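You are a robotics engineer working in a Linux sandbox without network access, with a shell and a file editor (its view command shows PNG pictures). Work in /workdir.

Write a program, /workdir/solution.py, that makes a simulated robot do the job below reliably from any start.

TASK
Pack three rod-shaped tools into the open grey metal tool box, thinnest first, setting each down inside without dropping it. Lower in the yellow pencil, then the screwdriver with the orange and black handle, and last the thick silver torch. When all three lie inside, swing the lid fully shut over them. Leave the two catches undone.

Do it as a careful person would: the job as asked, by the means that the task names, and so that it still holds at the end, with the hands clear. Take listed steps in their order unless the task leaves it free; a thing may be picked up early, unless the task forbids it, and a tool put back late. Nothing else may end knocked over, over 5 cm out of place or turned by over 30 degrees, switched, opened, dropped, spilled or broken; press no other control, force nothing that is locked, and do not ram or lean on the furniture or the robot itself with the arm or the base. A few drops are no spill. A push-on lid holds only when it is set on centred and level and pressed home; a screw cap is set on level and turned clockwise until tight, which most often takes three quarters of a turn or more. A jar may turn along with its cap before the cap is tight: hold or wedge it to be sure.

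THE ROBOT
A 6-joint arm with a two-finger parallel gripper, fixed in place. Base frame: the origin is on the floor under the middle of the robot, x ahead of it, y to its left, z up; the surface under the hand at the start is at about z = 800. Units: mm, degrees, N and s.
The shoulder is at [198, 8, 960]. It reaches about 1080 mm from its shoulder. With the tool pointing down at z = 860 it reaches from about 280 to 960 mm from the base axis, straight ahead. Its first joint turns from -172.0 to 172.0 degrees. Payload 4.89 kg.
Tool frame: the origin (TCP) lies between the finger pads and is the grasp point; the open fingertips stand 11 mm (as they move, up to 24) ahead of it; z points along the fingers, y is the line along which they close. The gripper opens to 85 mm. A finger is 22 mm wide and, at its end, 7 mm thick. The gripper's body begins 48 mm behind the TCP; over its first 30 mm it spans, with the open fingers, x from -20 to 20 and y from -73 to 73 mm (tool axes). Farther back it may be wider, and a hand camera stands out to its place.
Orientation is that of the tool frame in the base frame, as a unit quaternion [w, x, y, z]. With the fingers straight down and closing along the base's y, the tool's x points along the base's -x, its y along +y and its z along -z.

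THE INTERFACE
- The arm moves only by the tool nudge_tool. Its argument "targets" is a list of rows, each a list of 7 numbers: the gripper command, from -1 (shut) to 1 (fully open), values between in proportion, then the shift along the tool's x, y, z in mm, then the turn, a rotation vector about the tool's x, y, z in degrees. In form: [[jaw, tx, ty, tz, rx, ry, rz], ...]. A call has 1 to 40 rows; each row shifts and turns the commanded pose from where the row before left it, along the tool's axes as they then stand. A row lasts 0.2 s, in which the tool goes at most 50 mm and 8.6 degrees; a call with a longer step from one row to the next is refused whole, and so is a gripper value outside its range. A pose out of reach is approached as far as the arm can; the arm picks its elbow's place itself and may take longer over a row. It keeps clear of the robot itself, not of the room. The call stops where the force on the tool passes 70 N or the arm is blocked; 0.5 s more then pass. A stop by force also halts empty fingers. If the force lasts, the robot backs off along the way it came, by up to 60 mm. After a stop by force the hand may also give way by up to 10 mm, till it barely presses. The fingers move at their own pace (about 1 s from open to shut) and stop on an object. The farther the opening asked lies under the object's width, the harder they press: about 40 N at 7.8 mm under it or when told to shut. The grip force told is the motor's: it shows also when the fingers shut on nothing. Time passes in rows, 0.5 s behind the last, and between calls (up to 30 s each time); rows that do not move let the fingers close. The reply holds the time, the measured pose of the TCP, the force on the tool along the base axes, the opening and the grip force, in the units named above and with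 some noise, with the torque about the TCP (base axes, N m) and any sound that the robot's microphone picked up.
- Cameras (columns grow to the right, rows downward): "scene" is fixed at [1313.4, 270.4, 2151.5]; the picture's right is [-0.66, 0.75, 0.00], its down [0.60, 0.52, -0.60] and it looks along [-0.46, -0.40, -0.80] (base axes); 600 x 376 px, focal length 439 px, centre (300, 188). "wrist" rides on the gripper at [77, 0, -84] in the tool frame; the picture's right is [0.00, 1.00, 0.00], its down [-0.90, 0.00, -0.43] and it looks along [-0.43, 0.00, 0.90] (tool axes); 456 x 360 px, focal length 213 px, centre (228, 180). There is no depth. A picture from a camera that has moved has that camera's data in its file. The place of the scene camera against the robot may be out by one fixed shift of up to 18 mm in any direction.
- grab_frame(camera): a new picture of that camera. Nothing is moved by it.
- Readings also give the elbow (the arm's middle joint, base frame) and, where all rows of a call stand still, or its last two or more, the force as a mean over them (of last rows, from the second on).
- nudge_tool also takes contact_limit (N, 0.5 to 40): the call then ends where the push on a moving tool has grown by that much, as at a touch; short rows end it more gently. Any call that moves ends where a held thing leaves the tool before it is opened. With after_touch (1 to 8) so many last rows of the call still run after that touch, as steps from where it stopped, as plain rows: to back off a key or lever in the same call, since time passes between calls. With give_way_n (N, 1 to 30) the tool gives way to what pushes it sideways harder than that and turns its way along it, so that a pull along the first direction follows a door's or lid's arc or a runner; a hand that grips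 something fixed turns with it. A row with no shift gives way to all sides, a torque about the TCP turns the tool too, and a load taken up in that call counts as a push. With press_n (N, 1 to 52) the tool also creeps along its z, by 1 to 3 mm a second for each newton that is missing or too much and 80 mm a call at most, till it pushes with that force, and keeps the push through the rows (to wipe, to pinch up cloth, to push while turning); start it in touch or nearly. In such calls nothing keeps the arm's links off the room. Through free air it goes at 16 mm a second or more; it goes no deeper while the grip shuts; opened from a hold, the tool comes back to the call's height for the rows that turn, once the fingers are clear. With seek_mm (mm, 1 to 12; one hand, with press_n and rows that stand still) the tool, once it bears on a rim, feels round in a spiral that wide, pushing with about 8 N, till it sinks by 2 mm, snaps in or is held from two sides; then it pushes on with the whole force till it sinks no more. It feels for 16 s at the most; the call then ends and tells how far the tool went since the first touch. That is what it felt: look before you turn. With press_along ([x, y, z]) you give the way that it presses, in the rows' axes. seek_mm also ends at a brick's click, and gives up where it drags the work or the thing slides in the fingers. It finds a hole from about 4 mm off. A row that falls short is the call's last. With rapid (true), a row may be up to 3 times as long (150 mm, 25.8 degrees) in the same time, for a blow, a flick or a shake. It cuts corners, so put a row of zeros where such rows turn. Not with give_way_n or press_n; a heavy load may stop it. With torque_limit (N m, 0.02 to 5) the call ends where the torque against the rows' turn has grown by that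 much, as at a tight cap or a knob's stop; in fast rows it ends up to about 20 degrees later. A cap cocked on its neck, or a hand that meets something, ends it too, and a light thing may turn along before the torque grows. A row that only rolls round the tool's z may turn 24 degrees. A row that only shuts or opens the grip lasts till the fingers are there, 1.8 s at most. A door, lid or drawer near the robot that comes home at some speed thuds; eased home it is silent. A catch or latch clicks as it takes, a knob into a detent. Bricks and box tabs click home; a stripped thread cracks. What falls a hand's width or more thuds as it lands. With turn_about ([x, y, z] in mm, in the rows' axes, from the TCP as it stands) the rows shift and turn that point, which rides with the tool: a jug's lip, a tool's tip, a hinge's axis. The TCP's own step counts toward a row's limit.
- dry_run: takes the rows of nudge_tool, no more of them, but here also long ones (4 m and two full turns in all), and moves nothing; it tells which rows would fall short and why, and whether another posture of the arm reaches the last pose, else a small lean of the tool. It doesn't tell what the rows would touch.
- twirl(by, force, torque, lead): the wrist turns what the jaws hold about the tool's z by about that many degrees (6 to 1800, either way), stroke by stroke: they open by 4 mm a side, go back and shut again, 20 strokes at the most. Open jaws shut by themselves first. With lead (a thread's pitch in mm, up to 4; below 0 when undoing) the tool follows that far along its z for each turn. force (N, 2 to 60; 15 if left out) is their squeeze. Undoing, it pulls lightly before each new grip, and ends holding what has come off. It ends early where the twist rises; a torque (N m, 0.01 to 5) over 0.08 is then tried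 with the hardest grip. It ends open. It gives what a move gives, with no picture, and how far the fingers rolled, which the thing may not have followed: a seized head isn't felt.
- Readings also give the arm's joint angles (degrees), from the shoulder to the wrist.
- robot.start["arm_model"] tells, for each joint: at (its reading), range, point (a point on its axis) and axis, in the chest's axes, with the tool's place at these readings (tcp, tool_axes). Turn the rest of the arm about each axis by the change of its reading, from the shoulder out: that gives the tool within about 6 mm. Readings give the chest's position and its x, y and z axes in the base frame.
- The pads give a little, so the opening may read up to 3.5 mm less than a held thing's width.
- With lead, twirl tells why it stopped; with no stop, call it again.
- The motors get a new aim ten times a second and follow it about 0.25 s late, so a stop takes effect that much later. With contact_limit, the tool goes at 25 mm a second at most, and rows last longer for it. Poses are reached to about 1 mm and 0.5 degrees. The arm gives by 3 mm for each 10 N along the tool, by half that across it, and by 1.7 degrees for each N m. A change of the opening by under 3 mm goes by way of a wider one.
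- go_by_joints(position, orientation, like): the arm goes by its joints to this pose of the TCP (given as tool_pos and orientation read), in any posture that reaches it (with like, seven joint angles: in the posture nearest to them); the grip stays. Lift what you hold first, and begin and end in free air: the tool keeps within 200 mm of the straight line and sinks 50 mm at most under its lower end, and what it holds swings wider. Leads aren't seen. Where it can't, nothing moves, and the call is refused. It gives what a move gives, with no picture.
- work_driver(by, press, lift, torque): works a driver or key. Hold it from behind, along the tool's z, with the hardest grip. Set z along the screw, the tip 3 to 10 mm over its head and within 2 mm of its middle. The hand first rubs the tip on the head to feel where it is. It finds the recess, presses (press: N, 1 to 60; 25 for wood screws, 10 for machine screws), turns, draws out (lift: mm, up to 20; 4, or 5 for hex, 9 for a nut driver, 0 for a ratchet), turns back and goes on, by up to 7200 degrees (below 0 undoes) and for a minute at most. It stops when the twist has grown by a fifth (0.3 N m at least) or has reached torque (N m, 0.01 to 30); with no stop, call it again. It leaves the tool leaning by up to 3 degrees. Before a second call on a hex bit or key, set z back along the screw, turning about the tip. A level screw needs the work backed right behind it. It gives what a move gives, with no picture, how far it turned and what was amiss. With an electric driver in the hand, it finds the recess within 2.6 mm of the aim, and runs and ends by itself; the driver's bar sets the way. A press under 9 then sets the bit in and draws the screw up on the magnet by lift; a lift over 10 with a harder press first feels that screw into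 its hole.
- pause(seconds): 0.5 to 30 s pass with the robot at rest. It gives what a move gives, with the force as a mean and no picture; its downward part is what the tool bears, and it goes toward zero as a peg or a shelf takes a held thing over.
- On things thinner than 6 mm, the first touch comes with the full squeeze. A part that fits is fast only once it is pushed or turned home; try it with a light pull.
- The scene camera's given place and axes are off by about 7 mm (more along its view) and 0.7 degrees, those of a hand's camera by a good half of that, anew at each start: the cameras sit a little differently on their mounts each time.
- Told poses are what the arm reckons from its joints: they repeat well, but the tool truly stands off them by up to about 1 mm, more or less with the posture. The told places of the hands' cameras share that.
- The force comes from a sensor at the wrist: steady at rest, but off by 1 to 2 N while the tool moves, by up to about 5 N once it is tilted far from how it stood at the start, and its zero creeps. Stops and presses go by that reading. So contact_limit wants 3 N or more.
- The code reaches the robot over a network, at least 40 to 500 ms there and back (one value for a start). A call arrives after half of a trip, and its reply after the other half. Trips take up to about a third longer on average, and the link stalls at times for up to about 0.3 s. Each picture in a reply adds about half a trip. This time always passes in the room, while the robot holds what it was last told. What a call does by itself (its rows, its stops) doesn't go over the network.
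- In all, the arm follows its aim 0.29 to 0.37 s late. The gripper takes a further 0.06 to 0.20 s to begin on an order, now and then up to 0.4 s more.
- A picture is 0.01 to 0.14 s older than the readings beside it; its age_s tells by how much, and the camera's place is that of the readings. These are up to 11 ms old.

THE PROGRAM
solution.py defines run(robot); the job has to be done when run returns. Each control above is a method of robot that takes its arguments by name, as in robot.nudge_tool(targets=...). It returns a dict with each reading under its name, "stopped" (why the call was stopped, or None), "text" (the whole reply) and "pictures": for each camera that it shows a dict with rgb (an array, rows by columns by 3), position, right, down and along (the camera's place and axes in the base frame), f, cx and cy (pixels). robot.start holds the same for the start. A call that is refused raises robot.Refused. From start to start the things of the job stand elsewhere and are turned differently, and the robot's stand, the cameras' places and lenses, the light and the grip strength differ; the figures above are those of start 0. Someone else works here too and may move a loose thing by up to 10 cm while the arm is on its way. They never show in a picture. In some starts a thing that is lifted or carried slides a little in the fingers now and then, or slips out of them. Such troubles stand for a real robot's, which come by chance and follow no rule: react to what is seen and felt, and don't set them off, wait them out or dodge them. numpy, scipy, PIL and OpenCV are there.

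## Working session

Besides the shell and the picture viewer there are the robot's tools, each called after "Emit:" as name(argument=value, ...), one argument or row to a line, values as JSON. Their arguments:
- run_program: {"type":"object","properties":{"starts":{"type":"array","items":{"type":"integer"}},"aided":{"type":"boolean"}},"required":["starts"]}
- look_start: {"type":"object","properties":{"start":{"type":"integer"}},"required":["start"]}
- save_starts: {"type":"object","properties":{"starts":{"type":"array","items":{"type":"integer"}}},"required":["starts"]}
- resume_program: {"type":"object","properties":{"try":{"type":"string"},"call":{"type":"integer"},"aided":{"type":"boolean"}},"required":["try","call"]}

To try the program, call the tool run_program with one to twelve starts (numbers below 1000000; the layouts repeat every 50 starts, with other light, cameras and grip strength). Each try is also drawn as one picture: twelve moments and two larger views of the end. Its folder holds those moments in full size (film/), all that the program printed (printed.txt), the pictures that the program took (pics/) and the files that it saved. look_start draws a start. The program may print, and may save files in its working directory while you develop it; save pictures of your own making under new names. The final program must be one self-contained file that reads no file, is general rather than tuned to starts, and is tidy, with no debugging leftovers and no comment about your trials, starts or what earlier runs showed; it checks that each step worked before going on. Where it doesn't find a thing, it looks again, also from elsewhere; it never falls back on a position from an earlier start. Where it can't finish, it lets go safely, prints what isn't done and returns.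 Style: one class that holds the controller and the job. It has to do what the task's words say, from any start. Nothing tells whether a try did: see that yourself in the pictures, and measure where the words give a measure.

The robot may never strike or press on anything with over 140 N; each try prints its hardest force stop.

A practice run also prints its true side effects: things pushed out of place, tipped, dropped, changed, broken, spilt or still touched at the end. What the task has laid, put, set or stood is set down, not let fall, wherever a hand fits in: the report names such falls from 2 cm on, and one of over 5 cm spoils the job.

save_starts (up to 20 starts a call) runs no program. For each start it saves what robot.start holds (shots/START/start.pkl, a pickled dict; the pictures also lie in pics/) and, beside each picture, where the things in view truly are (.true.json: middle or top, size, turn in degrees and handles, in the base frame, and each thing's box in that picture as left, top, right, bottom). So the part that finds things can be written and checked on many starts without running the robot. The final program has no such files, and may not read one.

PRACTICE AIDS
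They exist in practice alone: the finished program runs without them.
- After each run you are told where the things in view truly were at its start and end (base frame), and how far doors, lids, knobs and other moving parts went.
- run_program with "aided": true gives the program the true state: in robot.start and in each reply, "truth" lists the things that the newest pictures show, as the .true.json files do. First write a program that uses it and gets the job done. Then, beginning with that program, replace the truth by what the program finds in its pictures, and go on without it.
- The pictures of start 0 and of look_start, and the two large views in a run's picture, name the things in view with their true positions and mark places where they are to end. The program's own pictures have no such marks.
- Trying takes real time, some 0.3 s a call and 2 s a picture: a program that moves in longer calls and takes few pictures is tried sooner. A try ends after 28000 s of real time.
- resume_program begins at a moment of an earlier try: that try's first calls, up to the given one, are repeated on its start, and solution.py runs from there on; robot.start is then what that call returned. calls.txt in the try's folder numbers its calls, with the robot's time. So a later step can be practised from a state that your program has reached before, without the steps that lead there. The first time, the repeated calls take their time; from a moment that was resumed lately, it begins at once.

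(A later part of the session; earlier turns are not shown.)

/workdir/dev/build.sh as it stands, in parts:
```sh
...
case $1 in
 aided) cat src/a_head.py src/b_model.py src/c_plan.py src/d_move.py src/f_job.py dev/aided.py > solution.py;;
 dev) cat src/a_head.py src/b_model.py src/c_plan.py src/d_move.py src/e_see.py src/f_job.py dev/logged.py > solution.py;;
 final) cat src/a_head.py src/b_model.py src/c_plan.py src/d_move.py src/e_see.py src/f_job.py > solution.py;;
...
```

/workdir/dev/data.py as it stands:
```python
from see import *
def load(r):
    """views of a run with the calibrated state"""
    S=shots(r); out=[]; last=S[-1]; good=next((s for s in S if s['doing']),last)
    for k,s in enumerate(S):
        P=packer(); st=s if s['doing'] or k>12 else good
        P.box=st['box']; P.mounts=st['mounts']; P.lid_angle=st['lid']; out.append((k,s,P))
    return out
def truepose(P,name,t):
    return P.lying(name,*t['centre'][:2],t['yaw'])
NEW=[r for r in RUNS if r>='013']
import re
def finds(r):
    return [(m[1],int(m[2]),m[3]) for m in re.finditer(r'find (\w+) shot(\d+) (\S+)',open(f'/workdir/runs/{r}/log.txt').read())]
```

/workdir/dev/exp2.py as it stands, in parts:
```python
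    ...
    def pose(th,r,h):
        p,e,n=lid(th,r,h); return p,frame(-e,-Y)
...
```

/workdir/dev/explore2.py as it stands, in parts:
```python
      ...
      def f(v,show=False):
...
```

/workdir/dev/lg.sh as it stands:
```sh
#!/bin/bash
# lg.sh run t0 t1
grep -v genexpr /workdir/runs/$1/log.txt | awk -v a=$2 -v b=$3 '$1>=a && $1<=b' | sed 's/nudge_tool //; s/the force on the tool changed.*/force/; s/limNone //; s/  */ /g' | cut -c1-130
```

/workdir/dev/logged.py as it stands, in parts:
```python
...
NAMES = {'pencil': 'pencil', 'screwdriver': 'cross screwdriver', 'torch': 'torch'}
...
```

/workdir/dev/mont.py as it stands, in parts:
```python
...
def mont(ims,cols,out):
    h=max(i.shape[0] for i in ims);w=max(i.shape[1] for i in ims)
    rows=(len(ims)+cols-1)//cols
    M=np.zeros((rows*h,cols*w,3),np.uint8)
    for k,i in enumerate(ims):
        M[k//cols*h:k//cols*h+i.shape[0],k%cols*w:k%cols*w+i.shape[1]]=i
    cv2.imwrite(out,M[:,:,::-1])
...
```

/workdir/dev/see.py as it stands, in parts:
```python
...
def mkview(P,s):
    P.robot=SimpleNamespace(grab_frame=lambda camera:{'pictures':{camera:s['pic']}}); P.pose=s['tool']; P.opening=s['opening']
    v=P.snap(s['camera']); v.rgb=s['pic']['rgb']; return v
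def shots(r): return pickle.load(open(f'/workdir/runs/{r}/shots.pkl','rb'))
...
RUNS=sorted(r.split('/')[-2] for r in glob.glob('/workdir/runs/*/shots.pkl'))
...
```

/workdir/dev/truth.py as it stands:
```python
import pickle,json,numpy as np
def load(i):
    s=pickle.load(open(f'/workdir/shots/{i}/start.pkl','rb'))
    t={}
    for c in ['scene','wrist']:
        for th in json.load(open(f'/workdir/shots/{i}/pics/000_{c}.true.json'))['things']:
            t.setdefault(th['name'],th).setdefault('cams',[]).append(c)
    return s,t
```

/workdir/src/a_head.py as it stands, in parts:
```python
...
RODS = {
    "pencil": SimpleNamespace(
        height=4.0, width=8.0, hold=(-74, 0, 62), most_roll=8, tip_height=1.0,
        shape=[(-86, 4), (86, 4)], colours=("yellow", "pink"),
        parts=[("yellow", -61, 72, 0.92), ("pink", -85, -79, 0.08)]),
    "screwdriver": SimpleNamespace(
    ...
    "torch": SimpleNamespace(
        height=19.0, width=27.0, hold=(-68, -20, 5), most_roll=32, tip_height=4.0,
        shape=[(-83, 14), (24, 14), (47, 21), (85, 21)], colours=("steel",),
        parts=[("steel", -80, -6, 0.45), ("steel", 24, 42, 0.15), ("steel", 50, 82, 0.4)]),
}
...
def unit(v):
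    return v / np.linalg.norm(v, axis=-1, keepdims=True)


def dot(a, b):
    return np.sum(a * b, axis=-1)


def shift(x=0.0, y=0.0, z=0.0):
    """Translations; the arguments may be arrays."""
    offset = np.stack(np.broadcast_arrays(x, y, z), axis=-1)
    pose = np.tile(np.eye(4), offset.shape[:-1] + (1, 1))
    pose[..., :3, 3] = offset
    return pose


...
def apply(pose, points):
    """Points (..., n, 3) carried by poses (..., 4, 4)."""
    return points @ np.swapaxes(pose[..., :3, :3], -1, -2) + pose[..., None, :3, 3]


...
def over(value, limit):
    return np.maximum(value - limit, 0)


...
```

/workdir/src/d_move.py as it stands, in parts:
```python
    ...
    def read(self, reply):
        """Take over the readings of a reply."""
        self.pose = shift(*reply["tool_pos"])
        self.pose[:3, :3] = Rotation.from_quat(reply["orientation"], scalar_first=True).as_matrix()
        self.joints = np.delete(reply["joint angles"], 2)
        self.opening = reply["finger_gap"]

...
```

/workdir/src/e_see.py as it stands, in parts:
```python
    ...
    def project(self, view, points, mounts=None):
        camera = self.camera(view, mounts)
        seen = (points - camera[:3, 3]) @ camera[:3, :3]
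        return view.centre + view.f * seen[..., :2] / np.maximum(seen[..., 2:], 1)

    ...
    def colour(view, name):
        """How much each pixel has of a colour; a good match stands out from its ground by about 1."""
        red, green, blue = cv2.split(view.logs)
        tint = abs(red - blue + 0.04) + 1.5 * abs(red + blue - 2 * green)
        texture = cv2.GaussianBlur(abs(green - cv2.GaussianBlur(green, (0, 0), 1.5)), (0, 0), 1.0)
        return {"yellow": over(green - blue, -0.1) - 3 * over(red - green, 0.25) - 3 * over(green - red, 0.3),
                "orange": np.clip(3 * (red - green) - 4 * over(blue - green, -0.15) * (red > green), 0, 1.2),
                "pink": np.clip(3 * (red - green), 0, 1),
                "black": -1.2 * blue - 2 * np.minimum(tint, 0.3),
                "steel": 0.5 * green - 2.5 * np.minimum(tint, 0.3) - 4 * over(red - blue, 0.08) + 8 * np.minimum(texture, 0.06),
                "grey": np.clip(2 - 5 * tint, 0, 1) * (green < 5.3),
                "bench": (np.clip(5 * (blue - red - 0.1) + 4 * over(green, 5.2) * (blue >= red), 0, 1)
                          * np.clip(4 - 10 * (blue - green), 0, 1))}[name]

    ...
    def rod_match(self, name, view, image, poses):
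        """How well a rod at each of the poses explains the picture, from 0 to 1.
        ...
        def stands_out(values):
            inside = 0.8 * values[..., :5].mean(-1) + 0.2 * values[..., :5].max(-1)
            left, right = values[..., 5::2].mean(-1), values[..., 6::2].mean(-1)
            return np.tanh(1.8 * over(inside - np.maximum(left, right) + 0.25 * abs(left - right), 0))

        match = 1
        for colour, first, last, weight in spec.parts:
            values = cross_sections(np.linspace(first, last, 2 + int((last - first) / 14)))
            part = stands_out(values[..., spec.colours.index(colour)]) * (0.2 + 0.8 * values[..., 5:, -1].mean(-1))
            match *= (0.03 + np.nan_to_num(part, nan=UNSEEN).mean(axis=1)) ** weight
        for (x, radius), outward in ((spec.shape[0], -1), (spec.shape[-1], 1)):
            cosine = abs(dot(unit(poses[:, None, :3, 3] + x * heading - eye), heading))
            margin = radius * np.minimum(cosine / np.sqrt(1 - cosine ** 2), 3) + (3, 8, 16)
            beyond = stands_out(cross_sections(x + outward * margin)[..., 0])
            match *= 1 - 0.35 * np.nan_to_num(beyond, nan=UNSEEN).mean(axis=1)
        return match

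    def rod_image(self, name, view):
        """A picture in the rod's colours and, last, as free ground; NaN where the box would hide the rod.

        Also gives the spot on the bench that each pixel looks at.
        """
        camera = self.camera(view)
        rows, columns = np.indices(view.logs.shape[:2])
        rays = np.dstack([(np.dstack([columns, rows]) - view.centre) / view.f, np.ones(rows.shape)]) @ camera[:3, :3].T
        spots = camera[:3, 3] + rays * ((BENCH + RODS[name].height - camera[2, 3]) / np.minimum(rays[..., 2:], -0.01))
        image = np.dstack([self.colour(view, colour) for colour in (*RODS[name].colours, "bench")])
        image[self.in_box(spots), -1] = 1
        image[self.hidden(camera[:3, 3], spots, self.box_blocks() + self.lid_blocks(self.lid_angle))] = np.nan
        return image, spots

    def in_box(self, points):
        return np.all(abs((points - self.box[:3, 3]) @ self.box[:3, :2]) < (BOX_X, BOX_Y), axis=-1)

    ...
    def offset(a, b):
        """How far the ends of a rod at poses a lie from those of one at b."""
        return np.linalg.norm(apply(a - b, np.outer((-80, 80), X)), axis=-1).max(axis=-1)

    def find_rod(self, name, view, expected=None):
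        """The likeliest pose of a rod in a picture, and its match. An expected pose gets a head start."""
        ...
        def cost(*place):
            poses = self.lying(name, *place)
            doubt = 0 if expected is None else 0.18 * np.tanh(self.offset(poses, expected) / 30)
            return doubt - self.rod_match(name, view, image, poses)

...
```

View /workdir/dev/v.png

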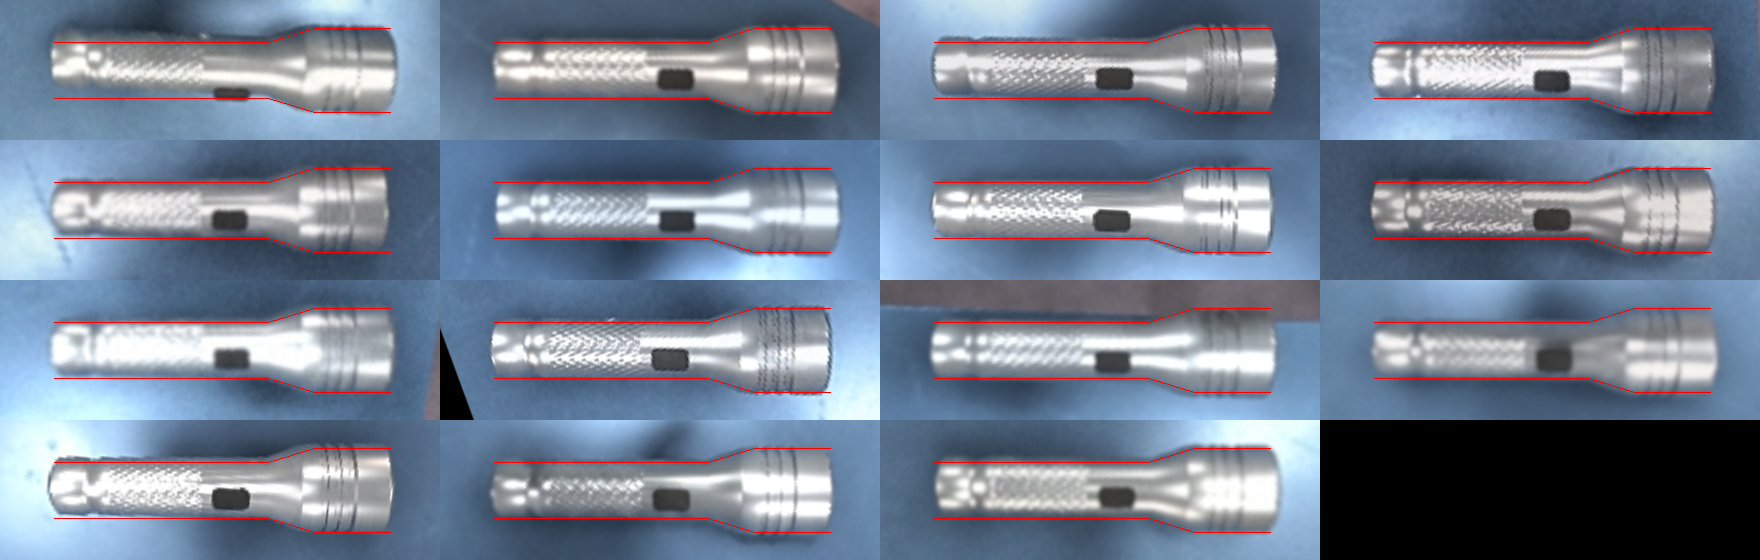

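```bash
cd /workdir/dev; cat > rod_eval.py <<'E'
from data import *
from multiprocessing import Pool
name=sys.argv[1]
def job(r):
    F=finds(r); out=[]; D=load(r); n=0
    for k,s,P in D:
        t=s['truth'].get(NAMES[name]); kinds=[f[2] for f in F if f[0]==name and f[1]==k]
        anyt=[f[2] for f in F if f[1]==k]
        ex=None
        if 'locate' in kinds: kind='locate'
        elif 'still_there' in kinds:
            kind='hover' if s['tool'][2,3]>860 else 'down'; ex=truepose(P,name,t)@shift(1.5,1.5) if t else s['rods'][name]
        elif k<7: kind='survey'
        elif s['tag'].startswith('view_from') and s['tool'][2,3]>1150 and s['doing']: kind='box'
        elif 'locate' in anyt: kind='other'
        else: continue
        if len(sys.argv)>2 and kind not in sys.argv[2:]: continue
        v=mkview(P,s); f=P.find_rod(name,v,ex)
        T=truepose(P,name,t) if t else None
        err=P.offset(f.pose,T) if t else 999
        if kind=='box': kind='inbox' if t and t['centre'][2]<840 and P.in_box(T[:3,3]) else 'nobox'
        out.append((kind,r[4:],k,round(float(f.match),2),int(err),bool(P.in_box(f.pose[:3,3]))))
    return out
if __name__=='__main__':
    R=sum(Pool(2).map(job,NEW,1),[]); pickle.dump(R,open('rod_res.pkl','wb'))
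    for kind in ['locate','hover','down','inbox','survey','nobox','other']:
        A=[x for x in R if x[0]==kind]
        if not A: continue
        good=[x for x in A if x[4]<20]; bad=sorted([x for x in A if x[4]>=20],key=lambda x:-x[3])
        if good: print(kind,len(good),'/',len(A),'match',np.percentile([x[3] for x in good],[0,10,50,90]).round(2),'err',np.percentile([x[4] for x in good],[50,90,100]))
        if bad: print('   bad',kind,[(x[1][5:],x[2],x[3],x[4],'in'*x[5]) for x in bad[:6]])
E
time OMP_NUM_THREADS=1 python3 rod_eval.py torch
```

```text
locate 17 / 19 match [0.61 0.79 0.86 0.88] err [ 3.  7. 10.]
   bad locate [('5', 22, 0.62, 167, ''), ('108', 26, 0.62, 221, 'in')]
hover 16 / 16 match [0.23 0.52 0.74 0.81] err [4. 5. 6.]
down 15 / 16 match [0.15 0.18 0.3  0.39] err [4.  5.6 6. ]
   bad down [('108', 21, 0.35, 199, '')]
inbox 13 / 28 match [0.53 0.55 0.62 0.73] err [ 8.   9.8 11. ]
   bad inbox [('115', 23, 0.79, 253, 'in'), ('9', 23, 0.78, 202, 'in'), ('123', 28, 0.78, 236, 'in'), ('123', 29, 0.78, 237, 'in'), ('9', 24, 0.76, 200, 'in'), ('115', 24, 0.75, 252, 'in')]
survey 54 / 105 match [0.68 0.79 0.9  0.93] err [ 9. 14. 18.]
   bad survey [('111', 5, 0.89, 21, ''), ('115', 0, 0.89, 20, ''), ('115', 4, 0.89, 22, ''), ('117', 1, 0.89, 164, ''), ('149', 5, 0.88, 167, ''), ('117', 5, 0.87, 168, '')]
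nobox 15 / 64 match [0.67 0.72 0.89 0.93] err [10.  16.8 19. ]
   bad nobox [('117', 17, 0.9, 166, ''), ('100', 11, 0.88, 21, ''), ('117', 11, 0.88, 166, ''), ('123', 23, 0.79, 458, 'in'), ('115', 18, 0.77, 498, 'in'), ('9', 18, 0.75, 668, 'in')]
other 3 / 33 match [0.69 0.69 0.69 0.77] err [ 5.  11.4 13. ]
   bad other [('123', 12, 0.71, 28, ''), ('108', 7, 0.67, 37, ''), ('117', 7, 0.61, 172, ''), ('6', 13, 0.58, 1060, ''), ('123', 18, 0.53, 986, ''), ('9', 13, 0.52, 963, '')]
real	1m47.827s
user	3m8.760s
sys	0m8.832s
```

```bash
cd /workdir/dev; cat > rod_show.py <<'E'
from data import *
name=sys.argv[1]; ims=[]
for a in sys.argv[2:]:
    st,k=a.split(':'); r=[r for r in RUNS if r.endswith('start'+st)][-1]; k,s,P=load(r)[int(k)]
    v=mkview(P,s); f=P.find_rod(name,v); im=v.rgb.copy()
    xs,rs=np.array(RODS[name].shape,float).T
    for sg in (1,-1): cv2.polylines(im,[np.int32(np.round(P.project(v,apply(f.pose,np.c_[xs,sg*(rs+3),0*xs]))))],False,(255,0,0),1)
    t=s['truth'].get(NAMES[name]); m=P.rod_match(name,v,P.rod_image(name,v)[0],truepose(P,name,t)[None])[0] if t else 0
    cv2.putText(im,f'{a} {f.match:.2f} true {m:.2f}',(3,15),0,0.5,(255,255,0),1); ims.append(im)
mont(ims,4,'/workdir/dev/v.png')
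E
python3 rod_show.py torch 115:23 9:23 123:28 108:26 117:1 149:5 100:25 5:26
```

```text
(no output)
```

View /workdir/dev/v.png

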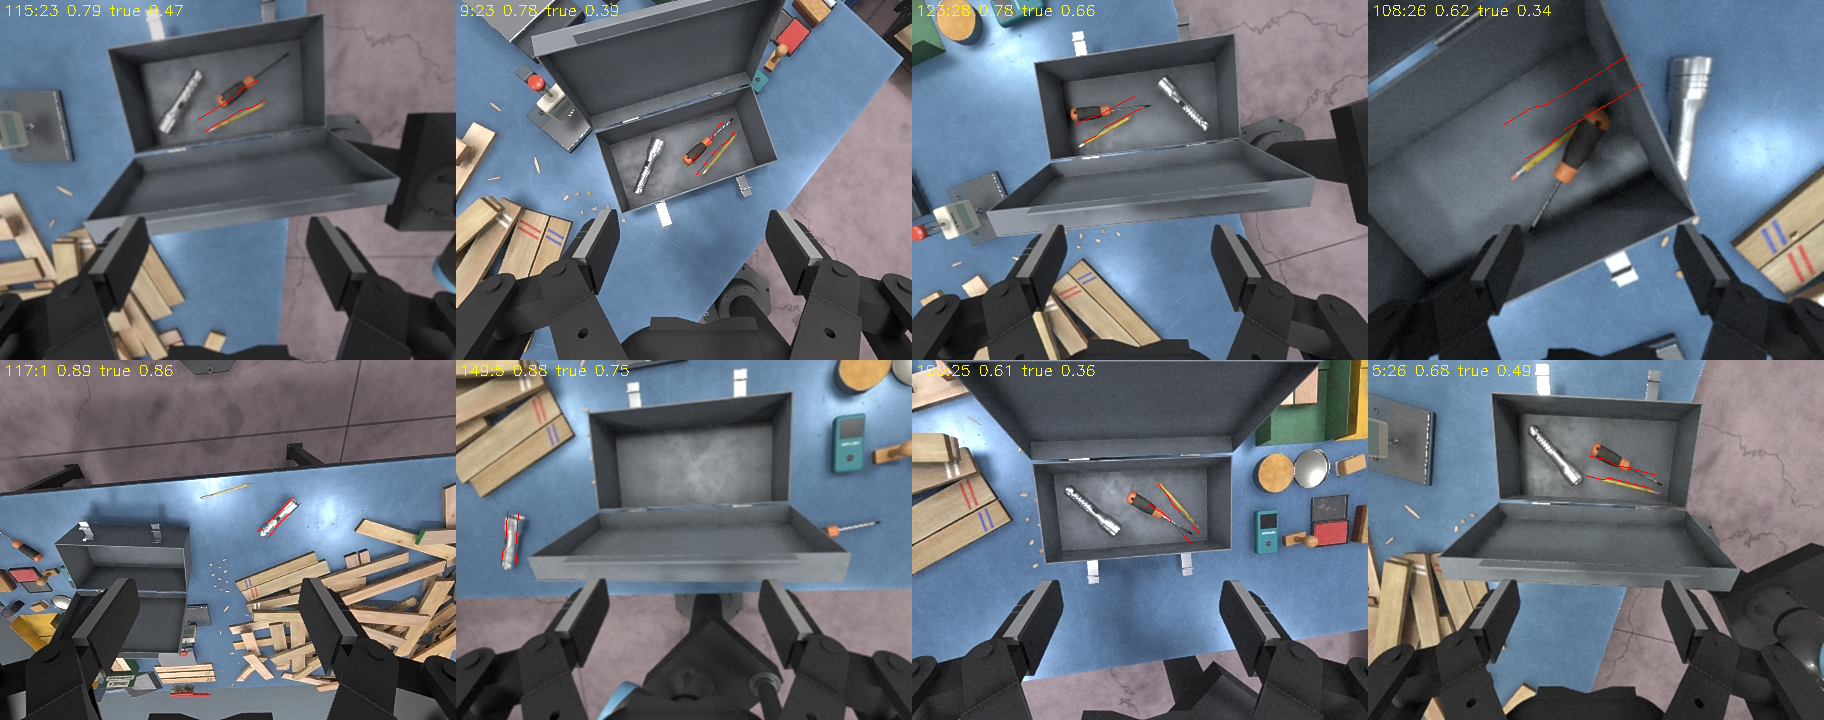

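```bash
cd /workdir; cp -r src dev/src_v1; python3 - <<'E'
import re
p='src/e_see.py'; s=open(p).read()
s=s.replace('''        return {"yellow":''','''        relief = cv2.magnitude(cv2.Sobel(green, -1, 1, 0), cv2.Sobel(green, -1, 0, 1))
        return {"relief": np.minimum(2 * relief, 1.2),
                "yellow":''')
open(p,'w').write(s)
p='src/a_head.py'; s=open(p).read()
s=s.replace('''colours=("steel",),
        parts=[("steel", -80, -6, 0.45), ("steel", 24, 42, 0.15), ("steel", 50, 82, 0.4)]),''','''colours=("steel", "relief"),
        parts=[("steel", -80, -6, 0.25), ("steel", 24, 82, 0.3), ("relief", -80, 10, 0.25), ("relief", 24, 82, 0.2)]),''')
open(p,'w').write(s)
E
cd dev; time OMP_NUM_THREADS=1 python3 rod_eval.py torch locate hover down box
```

```text
locate 19 / 19 match [0.43 0.63 0.74 0.8 ] err [ 5.  9. 15.]
hover 16 / 16 match [0.28 0.52 0.68 0.74] err [3.  5.5 6. ]
down 16 / 16 match [0.19 0.23 0.3  0.38] err [ 3.   5.5 12. ]
inbox 27 / 28 match [0.49 0.54 0.63 0.75] err [ 7. 11. 12.]
   bad inbox [('113', 23, 0.64, 165, 'in')]
nobox 16 / 64 match [0.58 0.65 0.78 0.88] err [ 9.5 18.  19. ]
   bad nobox [('117', 11, 0.78, 20, ''), ('149', 17, 0.72, 164, ''), ('111', 18, 0.66, 31, ''), ('111', 12, 0.65, 42, ''), ('123', 17, 0.62, 985, ''), ('107', 12, 0.6, 167, '')]
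real	1m14.296s
user	2m13.101s
sys	0m2.364s
```

```bash
cd /workdir; python3 - <<'E'
p='src/e_see.py'; s=open(p).read()
s=s.replace('''            part = stands_out(values[..., spec.colours.index(colour)]) * (0.2 + 0.8 * values[..., 5:, -1].mean(-1))
''','''            if colour == "outline":
                part = np.sqrt(np.tanh(3 * abs(values[..., (0, 4), 0] - values[..., (5, 6), 0])).prod(axis=-1))
            else:
                part = stands_out(values[..., spec.colours.index(colour)]) * (0.2 + 0.8 * values[..., 5:, -1].mean(-1))
''')
open(p,'w').write(s)
p='src/a_head.py'; s=open(p).read()
s=s.replace('''("steel", -80, -6, 0.25), ("steel", 24, 82, 0.3), ("relief", -80, 10, 0.25), ("relief", 24, 82, 0.2)]),''','''("steel", -80, -6, 0.2), ("steel", 24, 82, 0.2), ("relief", -80, 82, 0.3), ("outline", -80, 20, 0.15), ("outline", 45, 82, 0.15)]),''')
open(p,'w').write(s)
E
cd dev; time OMP_NUM_THREADS=1 python3 rod_eval.py torch locate hover down box
```

```text
locate 19 / 19 match [0.43 0.66 0.73 0.76] err [ 5.   8.4 10. ]
hover 16 / 16 match [0.3  0.53 0.64 0.72] err [ 3.5  6.5 11. ]
down 16 / 16 match [0.22 0.27 0.32 0.4 ] err [4.  5.5 6. ]
inbox 26 / 28 match [0.48 0.52 0.62 0.73] err [ 7.5 10.  12. ]
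   bad inbox [('113', 23, 0.61, 167, 'in'), ('102', 24, 0.59, 162, 'in')]
nobox 18 / 64 match [0.43 0.53 0.79 0.9 ] err [ 9.  15.6 18. ]
   bad nobox [('149', 17, 0.76, 167, ''), ('149', 11, 0.74, 168, ''), ('111', 18, 0.68, 31, ''), ('111', 12, 0.66, 30, ''), ('123', 17, 0.63, 988, ''), ('115', 12, 0.61, 779, '')]
real	1m31.550s
user	2m42.800s
sys	0m5.801s
```

```bash
cd /workdir; cp dev/src_v1/e_see.py src/e_see.py; cp dev/src_v1/a_head.py src/a_head.py; python3 - <<'E'
p='src/e_see.py'; s=open(p).read()
s=s.replace('''        texture = cv2.GaussianBlur(abs(green - cv2.GaussianBlur(green, (0, 0), 1.5)), (0, 0), 1.0)
        return {"yellow":''','''        relief = np.minimum(2 * cv2.magnitude(cv2.Sobel(green, -1, 1, 0), cv2.Sobel(green, -1, 0, 1)), 1.2)
        return {"relief": relief,
                "yellow":''')
s=s.replace("+ 8 * np.minimum(texture, 0.06)","+ 0.4 * cv2.GaussianBlur(relief, (0, 0), 1)")
s=s.replace('''            doubt = 0 if expected is None else 0.18 * np.tanh(self.offset(poses, expected) / 30)
            return doubt - self.rod_match(name, view, image, poses)''','''            doubt = 0 if expected is None else 0.3 * np.tanh(self.offset(poses, expected) / 30)
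            return (doubt - 1) * self.rod_match(name, view, image, poses)''')
open(p,'w').write(s)
p='src/a_head.py'; s=open(p).read()
s=s.replace('''colours=("steel",),
        parts=[("steel", -80, -6, 0.45), ("steel", 24, 42, 0.15), ("steel", 50, 82, 0.4)]),''','''colours=("steel", "relief"),
        parts=[("steel", -80, -6, 0.3), ("steel", 24, 82, 0.35), ("relief", -80, 10, 0.2), ("relief", 24, 82, 0.15)]),''')
s=s.replace("height=19.0, width=27.0, hold=(-68, -20, 5)","height=21.5, width=29.0, hold=(-50, -20, 5)")
open(p,'w').write(s)
E
cd dev; cat > dist.py <<'E'
from data import *
for r in RUNS:
    if r<'013': continue
    S=shots(r); last={}
    for k,s in enumerate(S):
        for n,t in s['truth'].items():
            if n in list(NAMES.values())+['tool box']:
                c=np.array(t['centre'])
                if n in last and c[2]<824 and last[n][1][2]<824 and 15<np.linalg.norm(c-last[n][1])<130 or n=='tool box' and n in last and np.linalg.norm(c-last[n][1])>3:
                    k0=last[n][0]; print(r,n,'shots',k0,k,'moved',(c-last[n][1]).round(),'turn',round(t['yaw']-last[n][2]),'tcp dist',[int(np.linalg.norm(S[j]['tool'][:3,3]-last[n][1])) for j in (k0,k)],S[k]['tag'],S[k]['doing'])
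                last[n]=(k,c,t['yaw'])
E
python3 dist.py;  OMP_NUM_THREADS=1 python3 rod_eval.py torch locate hover down box; OMP_NUM_THREADS=1 python3 rod_eval.py screwdriver locate hover down box
```

```text
013_start5 torch shots 8 9 moved [25. 60. -1.] turn 7 tcp dist [184, 156] still_there/snap pencil
014_start100 cross screwdriver shots 14 15 moved [ 55. -13.   0.] turn -3 tcp dist [148, 185] view_from/snap screwdriver
014_start100 tool box shots 26 27 moved [ 3. -4.  0.] turn 1 tcp dist [415, 404] view_from/snap None
014_start107 cross screwdriver shots 14 15 moved [58. 51.  0.] turn -6 tcp dist [154, 46] still_there/snap screwdriver
014_start123 pencil shots 9 10 moved [-47.  17.   0.] turn -2 tcp dist [90, 470] view_from/snap pencil
locate 19 / 19 match [0.44 0.65 0.76 0.8 ] err [ 8.  10.2 15. ]
hover 16 / 16 match [0.39 0.53 0.73 0.78] err [3. 6. 8.]
down 14 / 16 match [0.22 0.25 0.33 0.41] err [ 3.   9.6 17. ]
   bad down [('108', 21, 0.3, 33, ''), ('5', 21, 0.24, 25, '')]
inbox 26 / 28 match [0.46 0.49 0.58 0.69] err [ 7.  10.5 13. ]
   bad inbox [('117', 24, 0.49, 207, 'in'), ('100', 26, 0.37, 165, 'in')]
nobox 16 / 64 match [0.59 0.67 0.84 0.87] err [ 9.  16.5 18. ]
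   bad nobox [('117', 17, 0.79, 20, ''), ('117', 11, 0.78, 21, ''), ('107', 12, 0.66, 167, ''), ('111', 18, 0.66, 58, ''), ('111', 12, 0.64, 45, ''), ('107', 21, 0.59, 166, '')]
locate 17 / 17 match [0.78 0.85 0.9  0.92] err [1. 2. 3.]
hover 17 / 17 match [0.33 0.63 0.82 0.91] err [2.  4.4 6. ]
down 16 / 16 match [0.29 0.37 0.58 0.72] err [3. 8. 9.]
inbox 59 / 60 match [0.65 0.71 0.76 0.81] err [3. 7. 9.]
   bad inbox [('108', 18, 0.68, 261, 'in')]
nobox 12 / 32 match [0.4  0.7  0.87 0.92] err [6.5 8.  8. ]
   bad nobox [('9', 12, 0.57, 271, ''), ('111', 11, 0.56, 322, ''), ('111', 12, 0.55, 322, ''), ('149', 12, 0.52, 235, ''), ('104', 11, 0.5, 228, ''), ('101', 11, 0.48, 262, '')]
```

```bash
cd /workdir/dev; cat > rod_bias.py <<'E'
from data import *
from multiprocessing import Pool
name=sys.argv[1]
def job(r):
    out=[]
    for k,s,P in load(r):
        if (name,k,'locate') in finds(r) and NAMES[name] in s['truth']:
            v=mkview(P,s); f=P.find_rod(name,v); d=np.linalg.inv(truepose(P,name,s['truth'][NAMES[name]]))@f.pose
            out.append((d[0,3],d[1,3],np.degrees(np.arctan2(d[1,0],d[0,0])),f.match))
    return out
if __name__=='__main__':
    R=np.array(sum(Pool(2).map(job,NEW,1),[])); np.set_printoptions(linewidth=200,suppress=True)
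    print(R[:,:3].T.round().astype(int)); print(R[:,3].round(2))
E
OMP_NUM_THREADS=1 python3 rod_bias.py torch; ./lg.sh 014_start100 108 130;  ./lg.sh 014_start104 190 212
```

```text
[[ -5  -6  -1  -6  -8  -6  -4  -3  -3  -9 -10 -11   7   3 -10 -10 -11  -9  -8]
 [ -3  -3  -1  -2   1   0  -1  -2  -3  -1   0  -1  -8  -1   0   2  -4   0   0]
 [  4   3   1   1   0  -1  -1  -1   0   0   0  -1   4   0   0   0   1   0   3]]
[0.72 0.67 0.85 0.76 0.76 0.78 0.75 0.8  0.8  0.78 0.72 0.74 0.44 0.77 0.57 0.76 0.75 0.75 0.77]
 108.6 #34 rows25 -> [ 687.6 -431.9 1281.6] F[0.4 0.1 0.4] gap85.1 
 108.6 check_box [ 703. -436.7] lid 105 support 0.73 err [-0.2 0.2] 0.0 true lid 105.0
 108.6 find pencil shot11 pack m0.68 [ 623. -519.] off 1 err 2 z807
 112.6 #36 rows11 -> [ 368.1 -360.8 989.6] F[ 0.4 0.1 -0.3] gap85.1 
 112.6 find screwdriver shot13 locate m0.90 [ 313. -334.] err 3 z815
 112.6 pick screwdriver [-48. -0. -0. 0.] [-16. -68. 235. -0. 0.] c2
 118.0 #38 rows1 -> [ 368.5 -361.1 989.8] F[ 0.5 -0.5 -0.4] gap55.3 
 120.7 #39 rows10 -> [ 308.2 -381.9 955.6] F[ 0. -0.2 -0.3] gap55.3 
 120.7 find screwdriver shot14 still_there m0.84 [ 312. -334.] off 1 err 1 z815
 127.4 #41 rows11 lim10 -> [ 308.8 -383.2 837.9] F[0.1 0. 0.1] gap55.3 stopped in row 11: force
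 129.3 #42 rows6 -> [ 309.1 -380.2 956.6] F[ 0.3 -0.3 -0.4] gap55.3 
 129.3 PICK FAILED screwdriver
 190.9 #60 rows1 -> [722.3 310.3 993.8] F[0.6 0.1 0.3] gap51.3 
 194.4 #61 rows13 -> [692.7 369.8 957.6] F[ 0.4 -0.1 -0.2] gap51.3 
 194.4 find torch shot20 still_there m0.66 [680. 356.] off 6 err 3 z822
 201.5 #63 rows11 lim10 -> [693.1 370. 828.1] F[ 1.3 -0.1 0.1] gap51.3 
 201.5 find torch shot21 still_there m0.12 [681. 353.] off 2 err 2 z822
 204.9 #65 rows7 -> [692.1 369.8 957.5] F[-0.1 0.3 -0.8] gap51.3 
 204.9 PICK FAILED torch
 207.5 #66 rows8 -> [660.2 412.5 993.2] F[-0.2 0. -0.7] gap51.3 
 209.2 #67 rows1 -> [660.5 412.4 993.1] F[ 0.3 0.1 -1. ] gap85.3 
 209.2 find torch shot22 locate m0.87 [679. 356.] err 3 z822
 209.2 pick torch [-20. 0. -0. 0.] [-14. -99. 124. -0. -0.] c3
```

```bash
cd /workdir; cat > dev/try_parts.sh <<'E'
#!/bin/bash
cd /workdir
python3 - "$1" "$2" <<'P'
import re,sys
s=open('src/a_head.py').read()
s=re.sub(r'parts=\[\("steel", -8.*\]\),', 'parts=['+sys.argv[1]+']),', s)
s=re.sub(r'shape=\[\(-8\d, 14\).*?\], colours', 'shape=['+sys.argv[2]+'], colours', s)
open('src/a_head.py','w').write(s)
P
cd dev; OMP_NUM_THREADS=1 python3 rod_bias.py torch
E
chmod +x dev/try_parts.sh
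dev/try_parts.sh '("steel", -81, -8, 0.3), ("steel", 24, 83, 0.35), ("relief", -70, 14, 0.2), ("relief", 44, 68, 0.15)' '(-84, 14), (24, 14), (47, 21), (86, 21)'
dev/try_parts.sh '("steel", -81, -8, 0.35), ("steel", 24, 42, 0.1), ("steel", 50, 83, 0.3), ("relief", -70, 70, 0.25)' '(-84, 14), (24, 14), (47, 21), (86, 21)'
```

```text
[[-11  -6  -7  -5  -7  -6  -5  -4  -3  -6  -6  -5  11   4  -4  -5  -5  -7  -4]
 [ -4  -3  -1  -2   1   0  -1  -2  -3  -1   0  -1  -8  -2  -1   3  -3   0   0]
 [  4   3   1   1   0   0  -1  -1   0   0   0  -1   4  -1   0   1   2   0   2]]
[0.75 0.66 0.88 0.77 0.76 0.79 0.74 0.83 0.82 0.79 0.75 0.77 0.43 0.78 0.57 0.78 0.8  0.76 0.8 ]
[[-10  -8  -5  -8  -8  -7  -2  -5  -4  -7  -7  -7   8   3  -4  -7  -7  -9  -5]
 [ -5  -3  -1  -1   1   0  -1  -2  -3  -1   0  -1  -8  -2  -1   2  -3   0   0]
 [  2   3   1   0   0  -1  -1  -1   0   0   0  -1   4   0   0   0   2   0   2]]
[0.75 0.63 0.89 0.79 0.79 0.81 0.76 0.83 0.83 0.81 0.75 0.79 0.45 0.78 0.59 0.79 0.8  0.78 0.8 ]
```

```bash
cd /workdir/dev; cat > prof.py <<'E'
from data import *
np.set_printoptions(linewidth=200,suppress=True,precision=2)
name='torch'; spec=RODS[name]; parts=spec.parts; acc={}
sh=np.arange(-14,15,2.)
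for r in NEW[1:9]:
    for k,s,P in load(r):
        if (name,k,'locate') in finds(r):
            v=mkview(P,s); im=P.rod_image(name,v)[0]; T=truepose(P,name,s['truth'][name])@shift(sh)
            spec.parts=[]; e=P.rod_match(name,v,im,T); acc.setdefault('ends',[]).append(e)
            for p in parts:
                spec.parts=[p]; acc.setdefault(p,[]).append(P.rod_match(name,v,im,T)/e)
print(sh)
for k,a in acc.items(): print(np.mean(a,axis=0),k)
E
python3 prof.py
```

```text
[-14. -12. -10.  -8.  -6.  -4.  -2.   0.   2.   4.   6.   8.  10.  12.  14.]
[0.92 0.98 0.98 0.98 0.98 0.98 0.98 0.98 0.98 0.98 0.98 0.98 0.96 0.91 0.88] ends
[0.84 0.84 0.87 0.89 0.89 0.89 0.89 0.89 0.92 0.93 0.93 0.92 0.93 0.93 0.93] ('steel', -81, -8, 0.35)
[0.98 0.98 0.99 0.99 0.99 0.99 0.99 0.98 0.98 0.98 0.97 0.97 0.96 0.96 0.96] ('steel', 24, 42, 0.1)
[0.95 0.96 0.95 0.95 0.96 0.95 0.92 0.88 0.88 0.88 0.88 0.86 0.81 0.79 0.79] ('steel', 50, 83, 0.3)
[0.84 0.83 0.85 0.86 0.86 0.83 0.82 0.81 0.81 0.82 0.82 0.83 0.82 0.8  0.78] ('relief', -70, 70, 0.25)
```

```bash
cd /workdir; python3 - <<'E'
p='src/e_see.py'; s=open(p).read()
s=s.replace('''            cosine = abs(dot(unit(poses[:, None, :3, 3] + x * heading - eye), heading))
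            margin = radius * np.minimum(cosine / np.sqrt(1 - cosine ** 2), 3) + (3, 8, 16)
''','''            facing = over(outward * dot(unit(eye - poses[:, None, :3, 3] - x * heading), heading), 0)
            margin = 2 * radius * np.minimum(facing / np.sqrt(1 - facing ** 2), 3) + (3, 8, 16)
''')
open(p,'w').write(s)
E
cd dev; python3 prof.py | head -2; OMP_NUM_THREADS=1 python3 rod_bias.py torch; for n in torch screwdriver pencil; do OMP_NUM_THREADS=1 python3 rod_eval.py $n locate hover down box | cut -c1-200; done
```

```text
[-14. -12. -10.  -8.  -6.  -4.  -2.   0.   2.   4.   6.   8.  10.  12.  14.]
[0.82 0.87 0.9  0.94 0.98 0.98 0.98 0.98 0.98 0.97 0.96 0.91 0.89 0.86 0.81] ends
[[-5 -6 -5 -5 -6 -7 -3 -5 -3 -6 -6 -6  8 -5 -4 -6 -7 -5 -5]
 [-2 -5 -1 -2  0  0 -1 -2 -3  0 -3 -1 -8 -2 -1  2 -3  0  0]
 [ 5  1  1  1 -1 -1 -1 -1  0  2  2 -1  4 -1  0  0  2  1  2]]
[0.73 0.63 0.89 0.79 0.77 0.81 0.76 0.83 0.83 0.81 0.75 0.79 0.45 0.81 0.59 0.79 0.8  0.77 0.8 ]
locate 19 / 19 match [0.45 0.62 0.79 0.83] err [ 6.   8.2 16. ]
hover 16 / 16 match [0.4  0.53 0.75 0.8 ] err [5. 6. 7.]
down 15 / 16 match [0.19 0.25 0.35 0.44] err [ 3.  10.6 18. ]
   bad down [('5', 21, 0.26, 246, '')]
inbox 23 / 28 match [0.47 0.49 0.58 0.68] err [ 8.  9. 12.]
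   bad inbox [('9', 23, 0.55, 327, 'in'), ('9', 24, 0.52, 331, 'in'), ('117', 24, 0.51, 211, 'in'), ('115', 23, 0.5, 251, 'in'), ('100', 26, 0.42, 344, 'in')]
nobox 18 / 64 match [0.42 0.6  0.84 0.87] err [ 6.  15.3 19. ]
   bad nobox [('117', 11, 0.79, 20, ''), ('111', 18, 0.67, 39, ''), ('107', 12, 0.66, 164, ''), ('111', 12, 0.65, 46, ''), ('107', 21, 0.59, 162, ''), ('123', 23, 0.56, 462, 'in')]
locate 17 / 17 match [0.78 0.86 0.9  0.92] err [1. 2. 3.]
hover 17 / 17 match [0.33 0.62 0.82 0.91] err [2.  4.4 6. ]
down 16 / 16 match [0.28 0.36 0.58 0.74] err [ 4.5  8.5 18. ]
inbox 56 / 60 match [0.7  0.72 0.77 0.8 ] err [3. 7. 9.]
   bad inbox [('108', 18, 0.68, 262, 'in'), ('108', 24, 0.66, 262, 'in'), ('108', 25, 0.66, 262, 'in'), ('108', 17, 0.65, 263, 'in')]
nobox 12 / 32 match [0.4  0.7  0.86 0.91] err [5.5 6.9 7. ]
   bad nobox [('111', 12, 0.55, 322, ''), ('9', 12, 0.54, 272, ''), ('111', 11, 0.54, 323, ''), ('149', 12, 0.52, 236, ''), ('104', 11, 0.5, 297, ''), ('101', 11, 0.48, 308, '')]
locate 16 / 16 match [0.74 0.74 0.83 0.9 ] err [1.5 3.  8. ]
hover 16 / 16 match [0.71 0.75 0.81 0.87] err [1. 3. 3.]
down 16 / 16 match [0.45 0.62 0.76 0.9 ] err [1.  3.5 6. ]
inbox 84 / 90 match [0.44 0.58 0.7  0.82] err [2. 4. 5.]
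   bad inbox [('9', 12, 0.81, 161, 'in'), ('9', 18, 0.8, 160, 'in'), ('9', 24, 0.8, 160, 'in'), ('115', 18, 0.55, 160, 'in'), ('149', 23, 0.26, 336, ''), ('149', 24, 0.23, 366, '')]
   bad nobox [('123', 10, 0.3, 694, ''), ('123', 11, 0.28, 700, '')]
```

```bash
cd /workdir; python3 - <<'E'
p='src/e_see.py'; s=open(p).read()
s=s.replace('''        image[self.in_box(spots), -1] = 1
''','''        image[..., -1] = np.where(self.in_box(spots), self.colour(view, "grey"), image[..., -1])
''')
open(p,'w').write(s)
E
dev/try_parts.sh '("steel", -78, -10, 0.3), ("steel", 26, 76, 0.3), ("relief", -78, 10, 0.2), ("relief", 26, 68, 0.2)' '(-84, 14), (24, 14), (47, 21), (86, 21)'; cd dev; for n in torch screwdriver; do OMP_NUM_THREADS=1 python3 rod_eval.py $n locate hover down box | cut -c1-200; done; python3 -c "
import pickle
R=pickle.load(open('rod_res.pkl','rb'))"
```

```text
[[-2 -1 -2  3 -2 -9  2  1  0  0  2  1 12  0  2  2 -4  1  3]
 [-2 -3 -1 -1  1 -1 -1 -1 -3  1 -3 -1 -7 -2 -1  3 -3  1  0]
 [ 5  3  1  0  0 -1 -1 -1  0  3  2 -1  6 -1  0  1  2  1  3]]
[0.73 0.68 0.87 0.77 0.73 0.78 0.75 0.85 0.81 0.78 0.72 0.77 0.44 0.84 0.59 0.78 0.77 0.77 0.82]
locate 19 / 19 match [0.44 0.66 0.77 0.84] err [ 3.  9. 19.]
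hover 16 / 16 match [0.41 0.56 0.76 0.8 ] err [2.5 4.  5. ]
down 16 / 16 match [0.21 0.24 0.36 0.44] err [ 4.  7. 19.]
inbox 25 / 28 match [0.47 0.5  0.62 0.73] err [ 6. 10. 11.]
   bad inbox [('149', 24, 0.51, 161, 'in'), ('149', 23, 0.49, 160, 'in'), ('117', 24, 0.44, 703, '')]
nobox 17 / 64 match [0.58 0.75 0.82 0.88] err [ 6. 11. 13.]
   bad nobox [('107', 12, 0.68, 163, ''), ('111', 18, 0.68, 69, ''), ('111', 12, 0.66, 73, ''), ('107', 21, 0.6, 163, ''), ('149', 18, 0.58, 20, ''), ('123', 11, 0.55, 977, '')]
locate 17 / 17 match [0.78 0.86 0.9  0.92] err [1. 2. 3.]
hover 17 / 17 match [0.33 0.62 0.82 0.91] err [2.  4.4 6. ]
down 16 / 16 match [0.28 0.36 0.58 0.74] err [ 4.5  8.5 18. ]
inbox 60 / 60 match [0.57 0.68 0.74 0.78] err [3. 6. 7.]
nobox 12 / 32 match [0.4  0.7  0.86 0.91] err [5.5 7.  7. ]
   bad nobox [('111', 12, 0.55, 322, ''), ('9', 12, 0.54, 272, ''), ('111', 11, 0.54, 323, ''), ('149', 12, 0.52, 236, ''), ('104', 11, 0.5, 296, ''), ('101', 11, 0.48, 308, '')]
```

```bash
cd /workdir/dev; OMP_NUM_THREADS=1 python3 rod_eval.py torch box other survey | cut -c1-220; python3 -c "
import pickle
R=pickle.load(open('rod_res.pkl','rb'))
print(sorted([(x[3],x[1],x[2]) for x in R if x[5] and x[4]>200])[::-1][:6])
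print(sorted([(x[3],x[1],x[2],x[0]) for x in R if not x[5] and x[4]>200])[::-1][:8])"; python3 rod_show.py torch 117:24 149:23 108:26 5:22
```

```text
inbox 25 / 28 match [0.47 0.5  0.62 0.73] err [ 6. 10. 11.]
   bad inbox [('149', 24, 0.51, 161, 'in'), ('149', 23, 0.49, 160, 'in'), ('117', 24, 0.44, 703, '')]
survey 56 / 105 match [0.54 0.7  0.78 0.86] err [ 5.5  8.5 18. ]
   bad survey [('100', 4, 0.79, 164, ''), ('117', 5, 0.79, 22, ''), ('9', 5, 0.7, 182, ''), ('123', 0, 0.69, 169, ''), ('123', 4, 0.69, 169, ''), ('107', 6, 0.64, 161, '')]
nobox 17 / 64 match [0.58 0.75 0.82 0.88] err [ 6. 11. 13.]
   bad nobox [('107', 12, 0.68, 163, ''), ('111', 18, 0.68, 69, ''), ('111', 12, 0.66, 73, ''), ('107', 21, 0.6, 163, ''), ('149', 18, 0.58, 20, ''), ('123', 11, 0.55, 977, '')]
other 5 / 33 match [0.59 0.6  0.63 0.68] err [ 9.  11.2 12. ]
   bad other [('123', 12, 0.61, 181, ''), ('6', 13, 0.59, 1065, ''), ('104', 13, 0.56, 1149, ''), ('123', 18, 0.56, 981, ''), ('117', 7, 0.55, 26, ''), ('5', 13, 0.53, 928, '')]
[(0.37, 'start117', 18), (0.35, 'start113', 12), (0.34, 'start123', 23)]
[(0.63, 'start6', 3, 'survey'), (0.62, 'start104', 3, 'survey'), (0.6, 'start101', 3, 'survey'), (0.59, 'start6', 13, 'other'), (0.59, 'start100', 1, 'survey'), (0.57, 'start102', 1, 'survey'), (0.56, 'start123', 18, 'other'), (0.56, 'start104', 13, 'other')]
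```

View /workdir/dev/v.png

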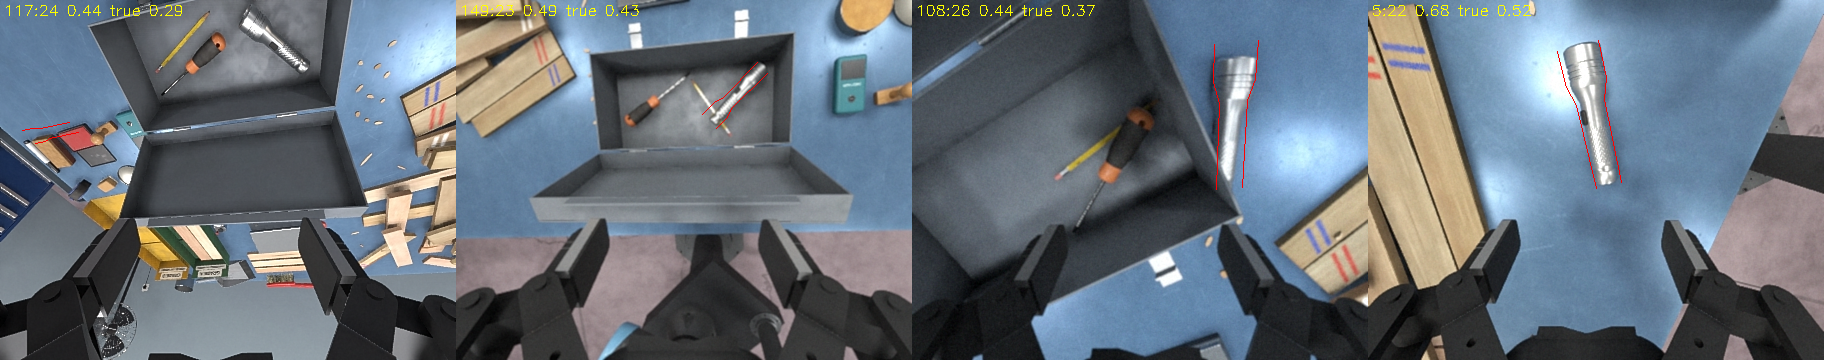

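```bash
cd /workdir/dev; cat plan_test.py; cat base.py | head -30; python3 - <<'E'
import sys; sys.argv=['x']
from base import *
E
```

```text
import sys,time; sys.path.insert(0,'/workdir/dev')
from truth import load
exec(''.join(open(f'/workdir/src/{n}.py').read() for n in ['a_head','b_model','c_plan','d_move']))
def world(i):
    s,t=load(i); P=ToolPacker(SimpleNamespace(start=s)); L=t['tool box lid']; ax=np.array(L['axis']); c=t['tool box']['centre']
    yaw=np.degrees(np.arctan2(ax[1],ax[0]))-90
    P.box=shift(c[0],c[1],800)@turn(Z,yaw); P.lid_angle=105; P.rods={}; P.slots={}
    for n,m in [('pencil','pencil'),('screwdriver','cross screwdriver'),('torch','torch')]:
        P.rods[n]=shift(*t[m]['centre'][:2],800+RODS[n].height)@turn(Z,t[m]['yaw'])
    P.joints=np.delete(s['joint angles'],2)
    return s,t,P
f=lambda z:','.join(str(int(v)) for v in z)
def one(i):
    s,t,P=world(i); out=f'{i:2d}'; t0=time.time()
    P.reserve_slots()
    for n in RODS:
        P.slots.pop(n,None)
        g=P.plan_pick(n); p=None
        if g:
            P.joints=g.route[-1]; p=P.plan_placing(n,g)
            r1=P.passage((P.rods[n]@P.pinch(n,*g.grip))[None],P.hand(RODS[n].width+24),P.obstacles())
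        if p:
            P.rods[n]=P.box@shift(*p.place[:2],3+RODS[n].height)@turn(Z,p.place[2]); P.joints=p.route[-1]
            r2=P.passage(p.pose[None],np.vstack([P.hand(RODS[n].width+14),P.rod_balls(n,np.linalg.inv(p.pose)@p.rod)]),P.obstacles())
            sp=P.distance(P.rod_balls(n,P.rods[n]),P.rod_blocks(but=n))
            out+=f' | {f(g.grip[:3])} r{min(r1,99):.0f}> {f(p.place)} L{p.settle:.0f} r{r2:.0f} s{min(sp,99):.0f}'
        else: out+=' | FAIL'+('p' if g else 'g')
    return out+f' {time.time()-t0:.0f}s'
if __name__=='__main__':
    from multiprocessing import Pool
    for o in Pool(2).imap(one,map(int,sys.argv[1:]) if len(sys.argv)>1 else range(50)): print(o,flush=True)
import numpy as np, pickle, time
from scipy.spatial.transform import Rotation as Rot
UP=np.array([0,0,1.])
def unit(v): v=np.asarray(v,float); return v/np.linalg.norm(v,axis=-1,keepdims=True)
def frame(z,xhint):
    z=unit(z); x=unit(xhint-np.dot(xhint,z)*z); return np.column_stack([x,np.cross(z,x),z])
B=np.array([60,0,960.])
def fk(q):
    q1,q2,q3,q4,q5,q6=np.radians(q)
    er=np.array([np.cos(q1),np.sin(q1),0]); el=np.array([-np.sin(q1),np.cos(q1),0])
    E=B+7*el+425*(np.sin(q2)*er+np.cos(q2)*UP)
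    W1=E+392*(np.sin(q2+q3)*er+np.cos(q2+q3)*UP)
    a=q2+q3-q4; d=np.cos(a)*er-np.sin(a)*UP; n=np.sin(a)*er+np.cos(a)*UP
    tz=-n*np.sin(q5)+el*np.cos(q5); tx=-np.cos(q6)*d+np.sin(q6)*np.cross(d,tz)
    return W1+127*el+100*d+242*tz, np.column_stack([tx,np.cross(tz,tx),tz])
def ik(p,R,s=1):
    tz=R[:,2];tx=R[:,0];W=p-242*tz-B
    rho=np.hypot(*W[:2])
    if rho<135: return None
    q1=np.arctan2(W[1],W[0])-np.arcsin(134/rho)
    er=np.array([np.cos(q1),np.sin(q1),0]); el=np.array([-np.sin(q1),np.cos(q1),0])
    q5=s*np.arccos(tz@el); n=-(tz-el*np.cos(q5))/np.sin(q5); a=np.arctan2(n@er,n[2])
    d=np.cos(a)*er-np.sin(a)*UP; W1=W-100*d; r,h=W1@er,W1[2]
    c=(r*r+h*h-425**2-392**2)/(2*425*392)
    if abs(c)>1: return None
    q3=np.arccos(c); q2=np.arctan2(r,h)-np.arctan2(392*np.sin(q3),425+392*c)
    q4=(q2+q3-a+np.radians(76))%(2*np.pi)-np.radians(76)
    return np.degrees([q1,q2,q3,q4,q5,np.arctan2(tx@np.cross(d,tz),-tx@d)])
class Arm:
    def __init__(s,robot):
```

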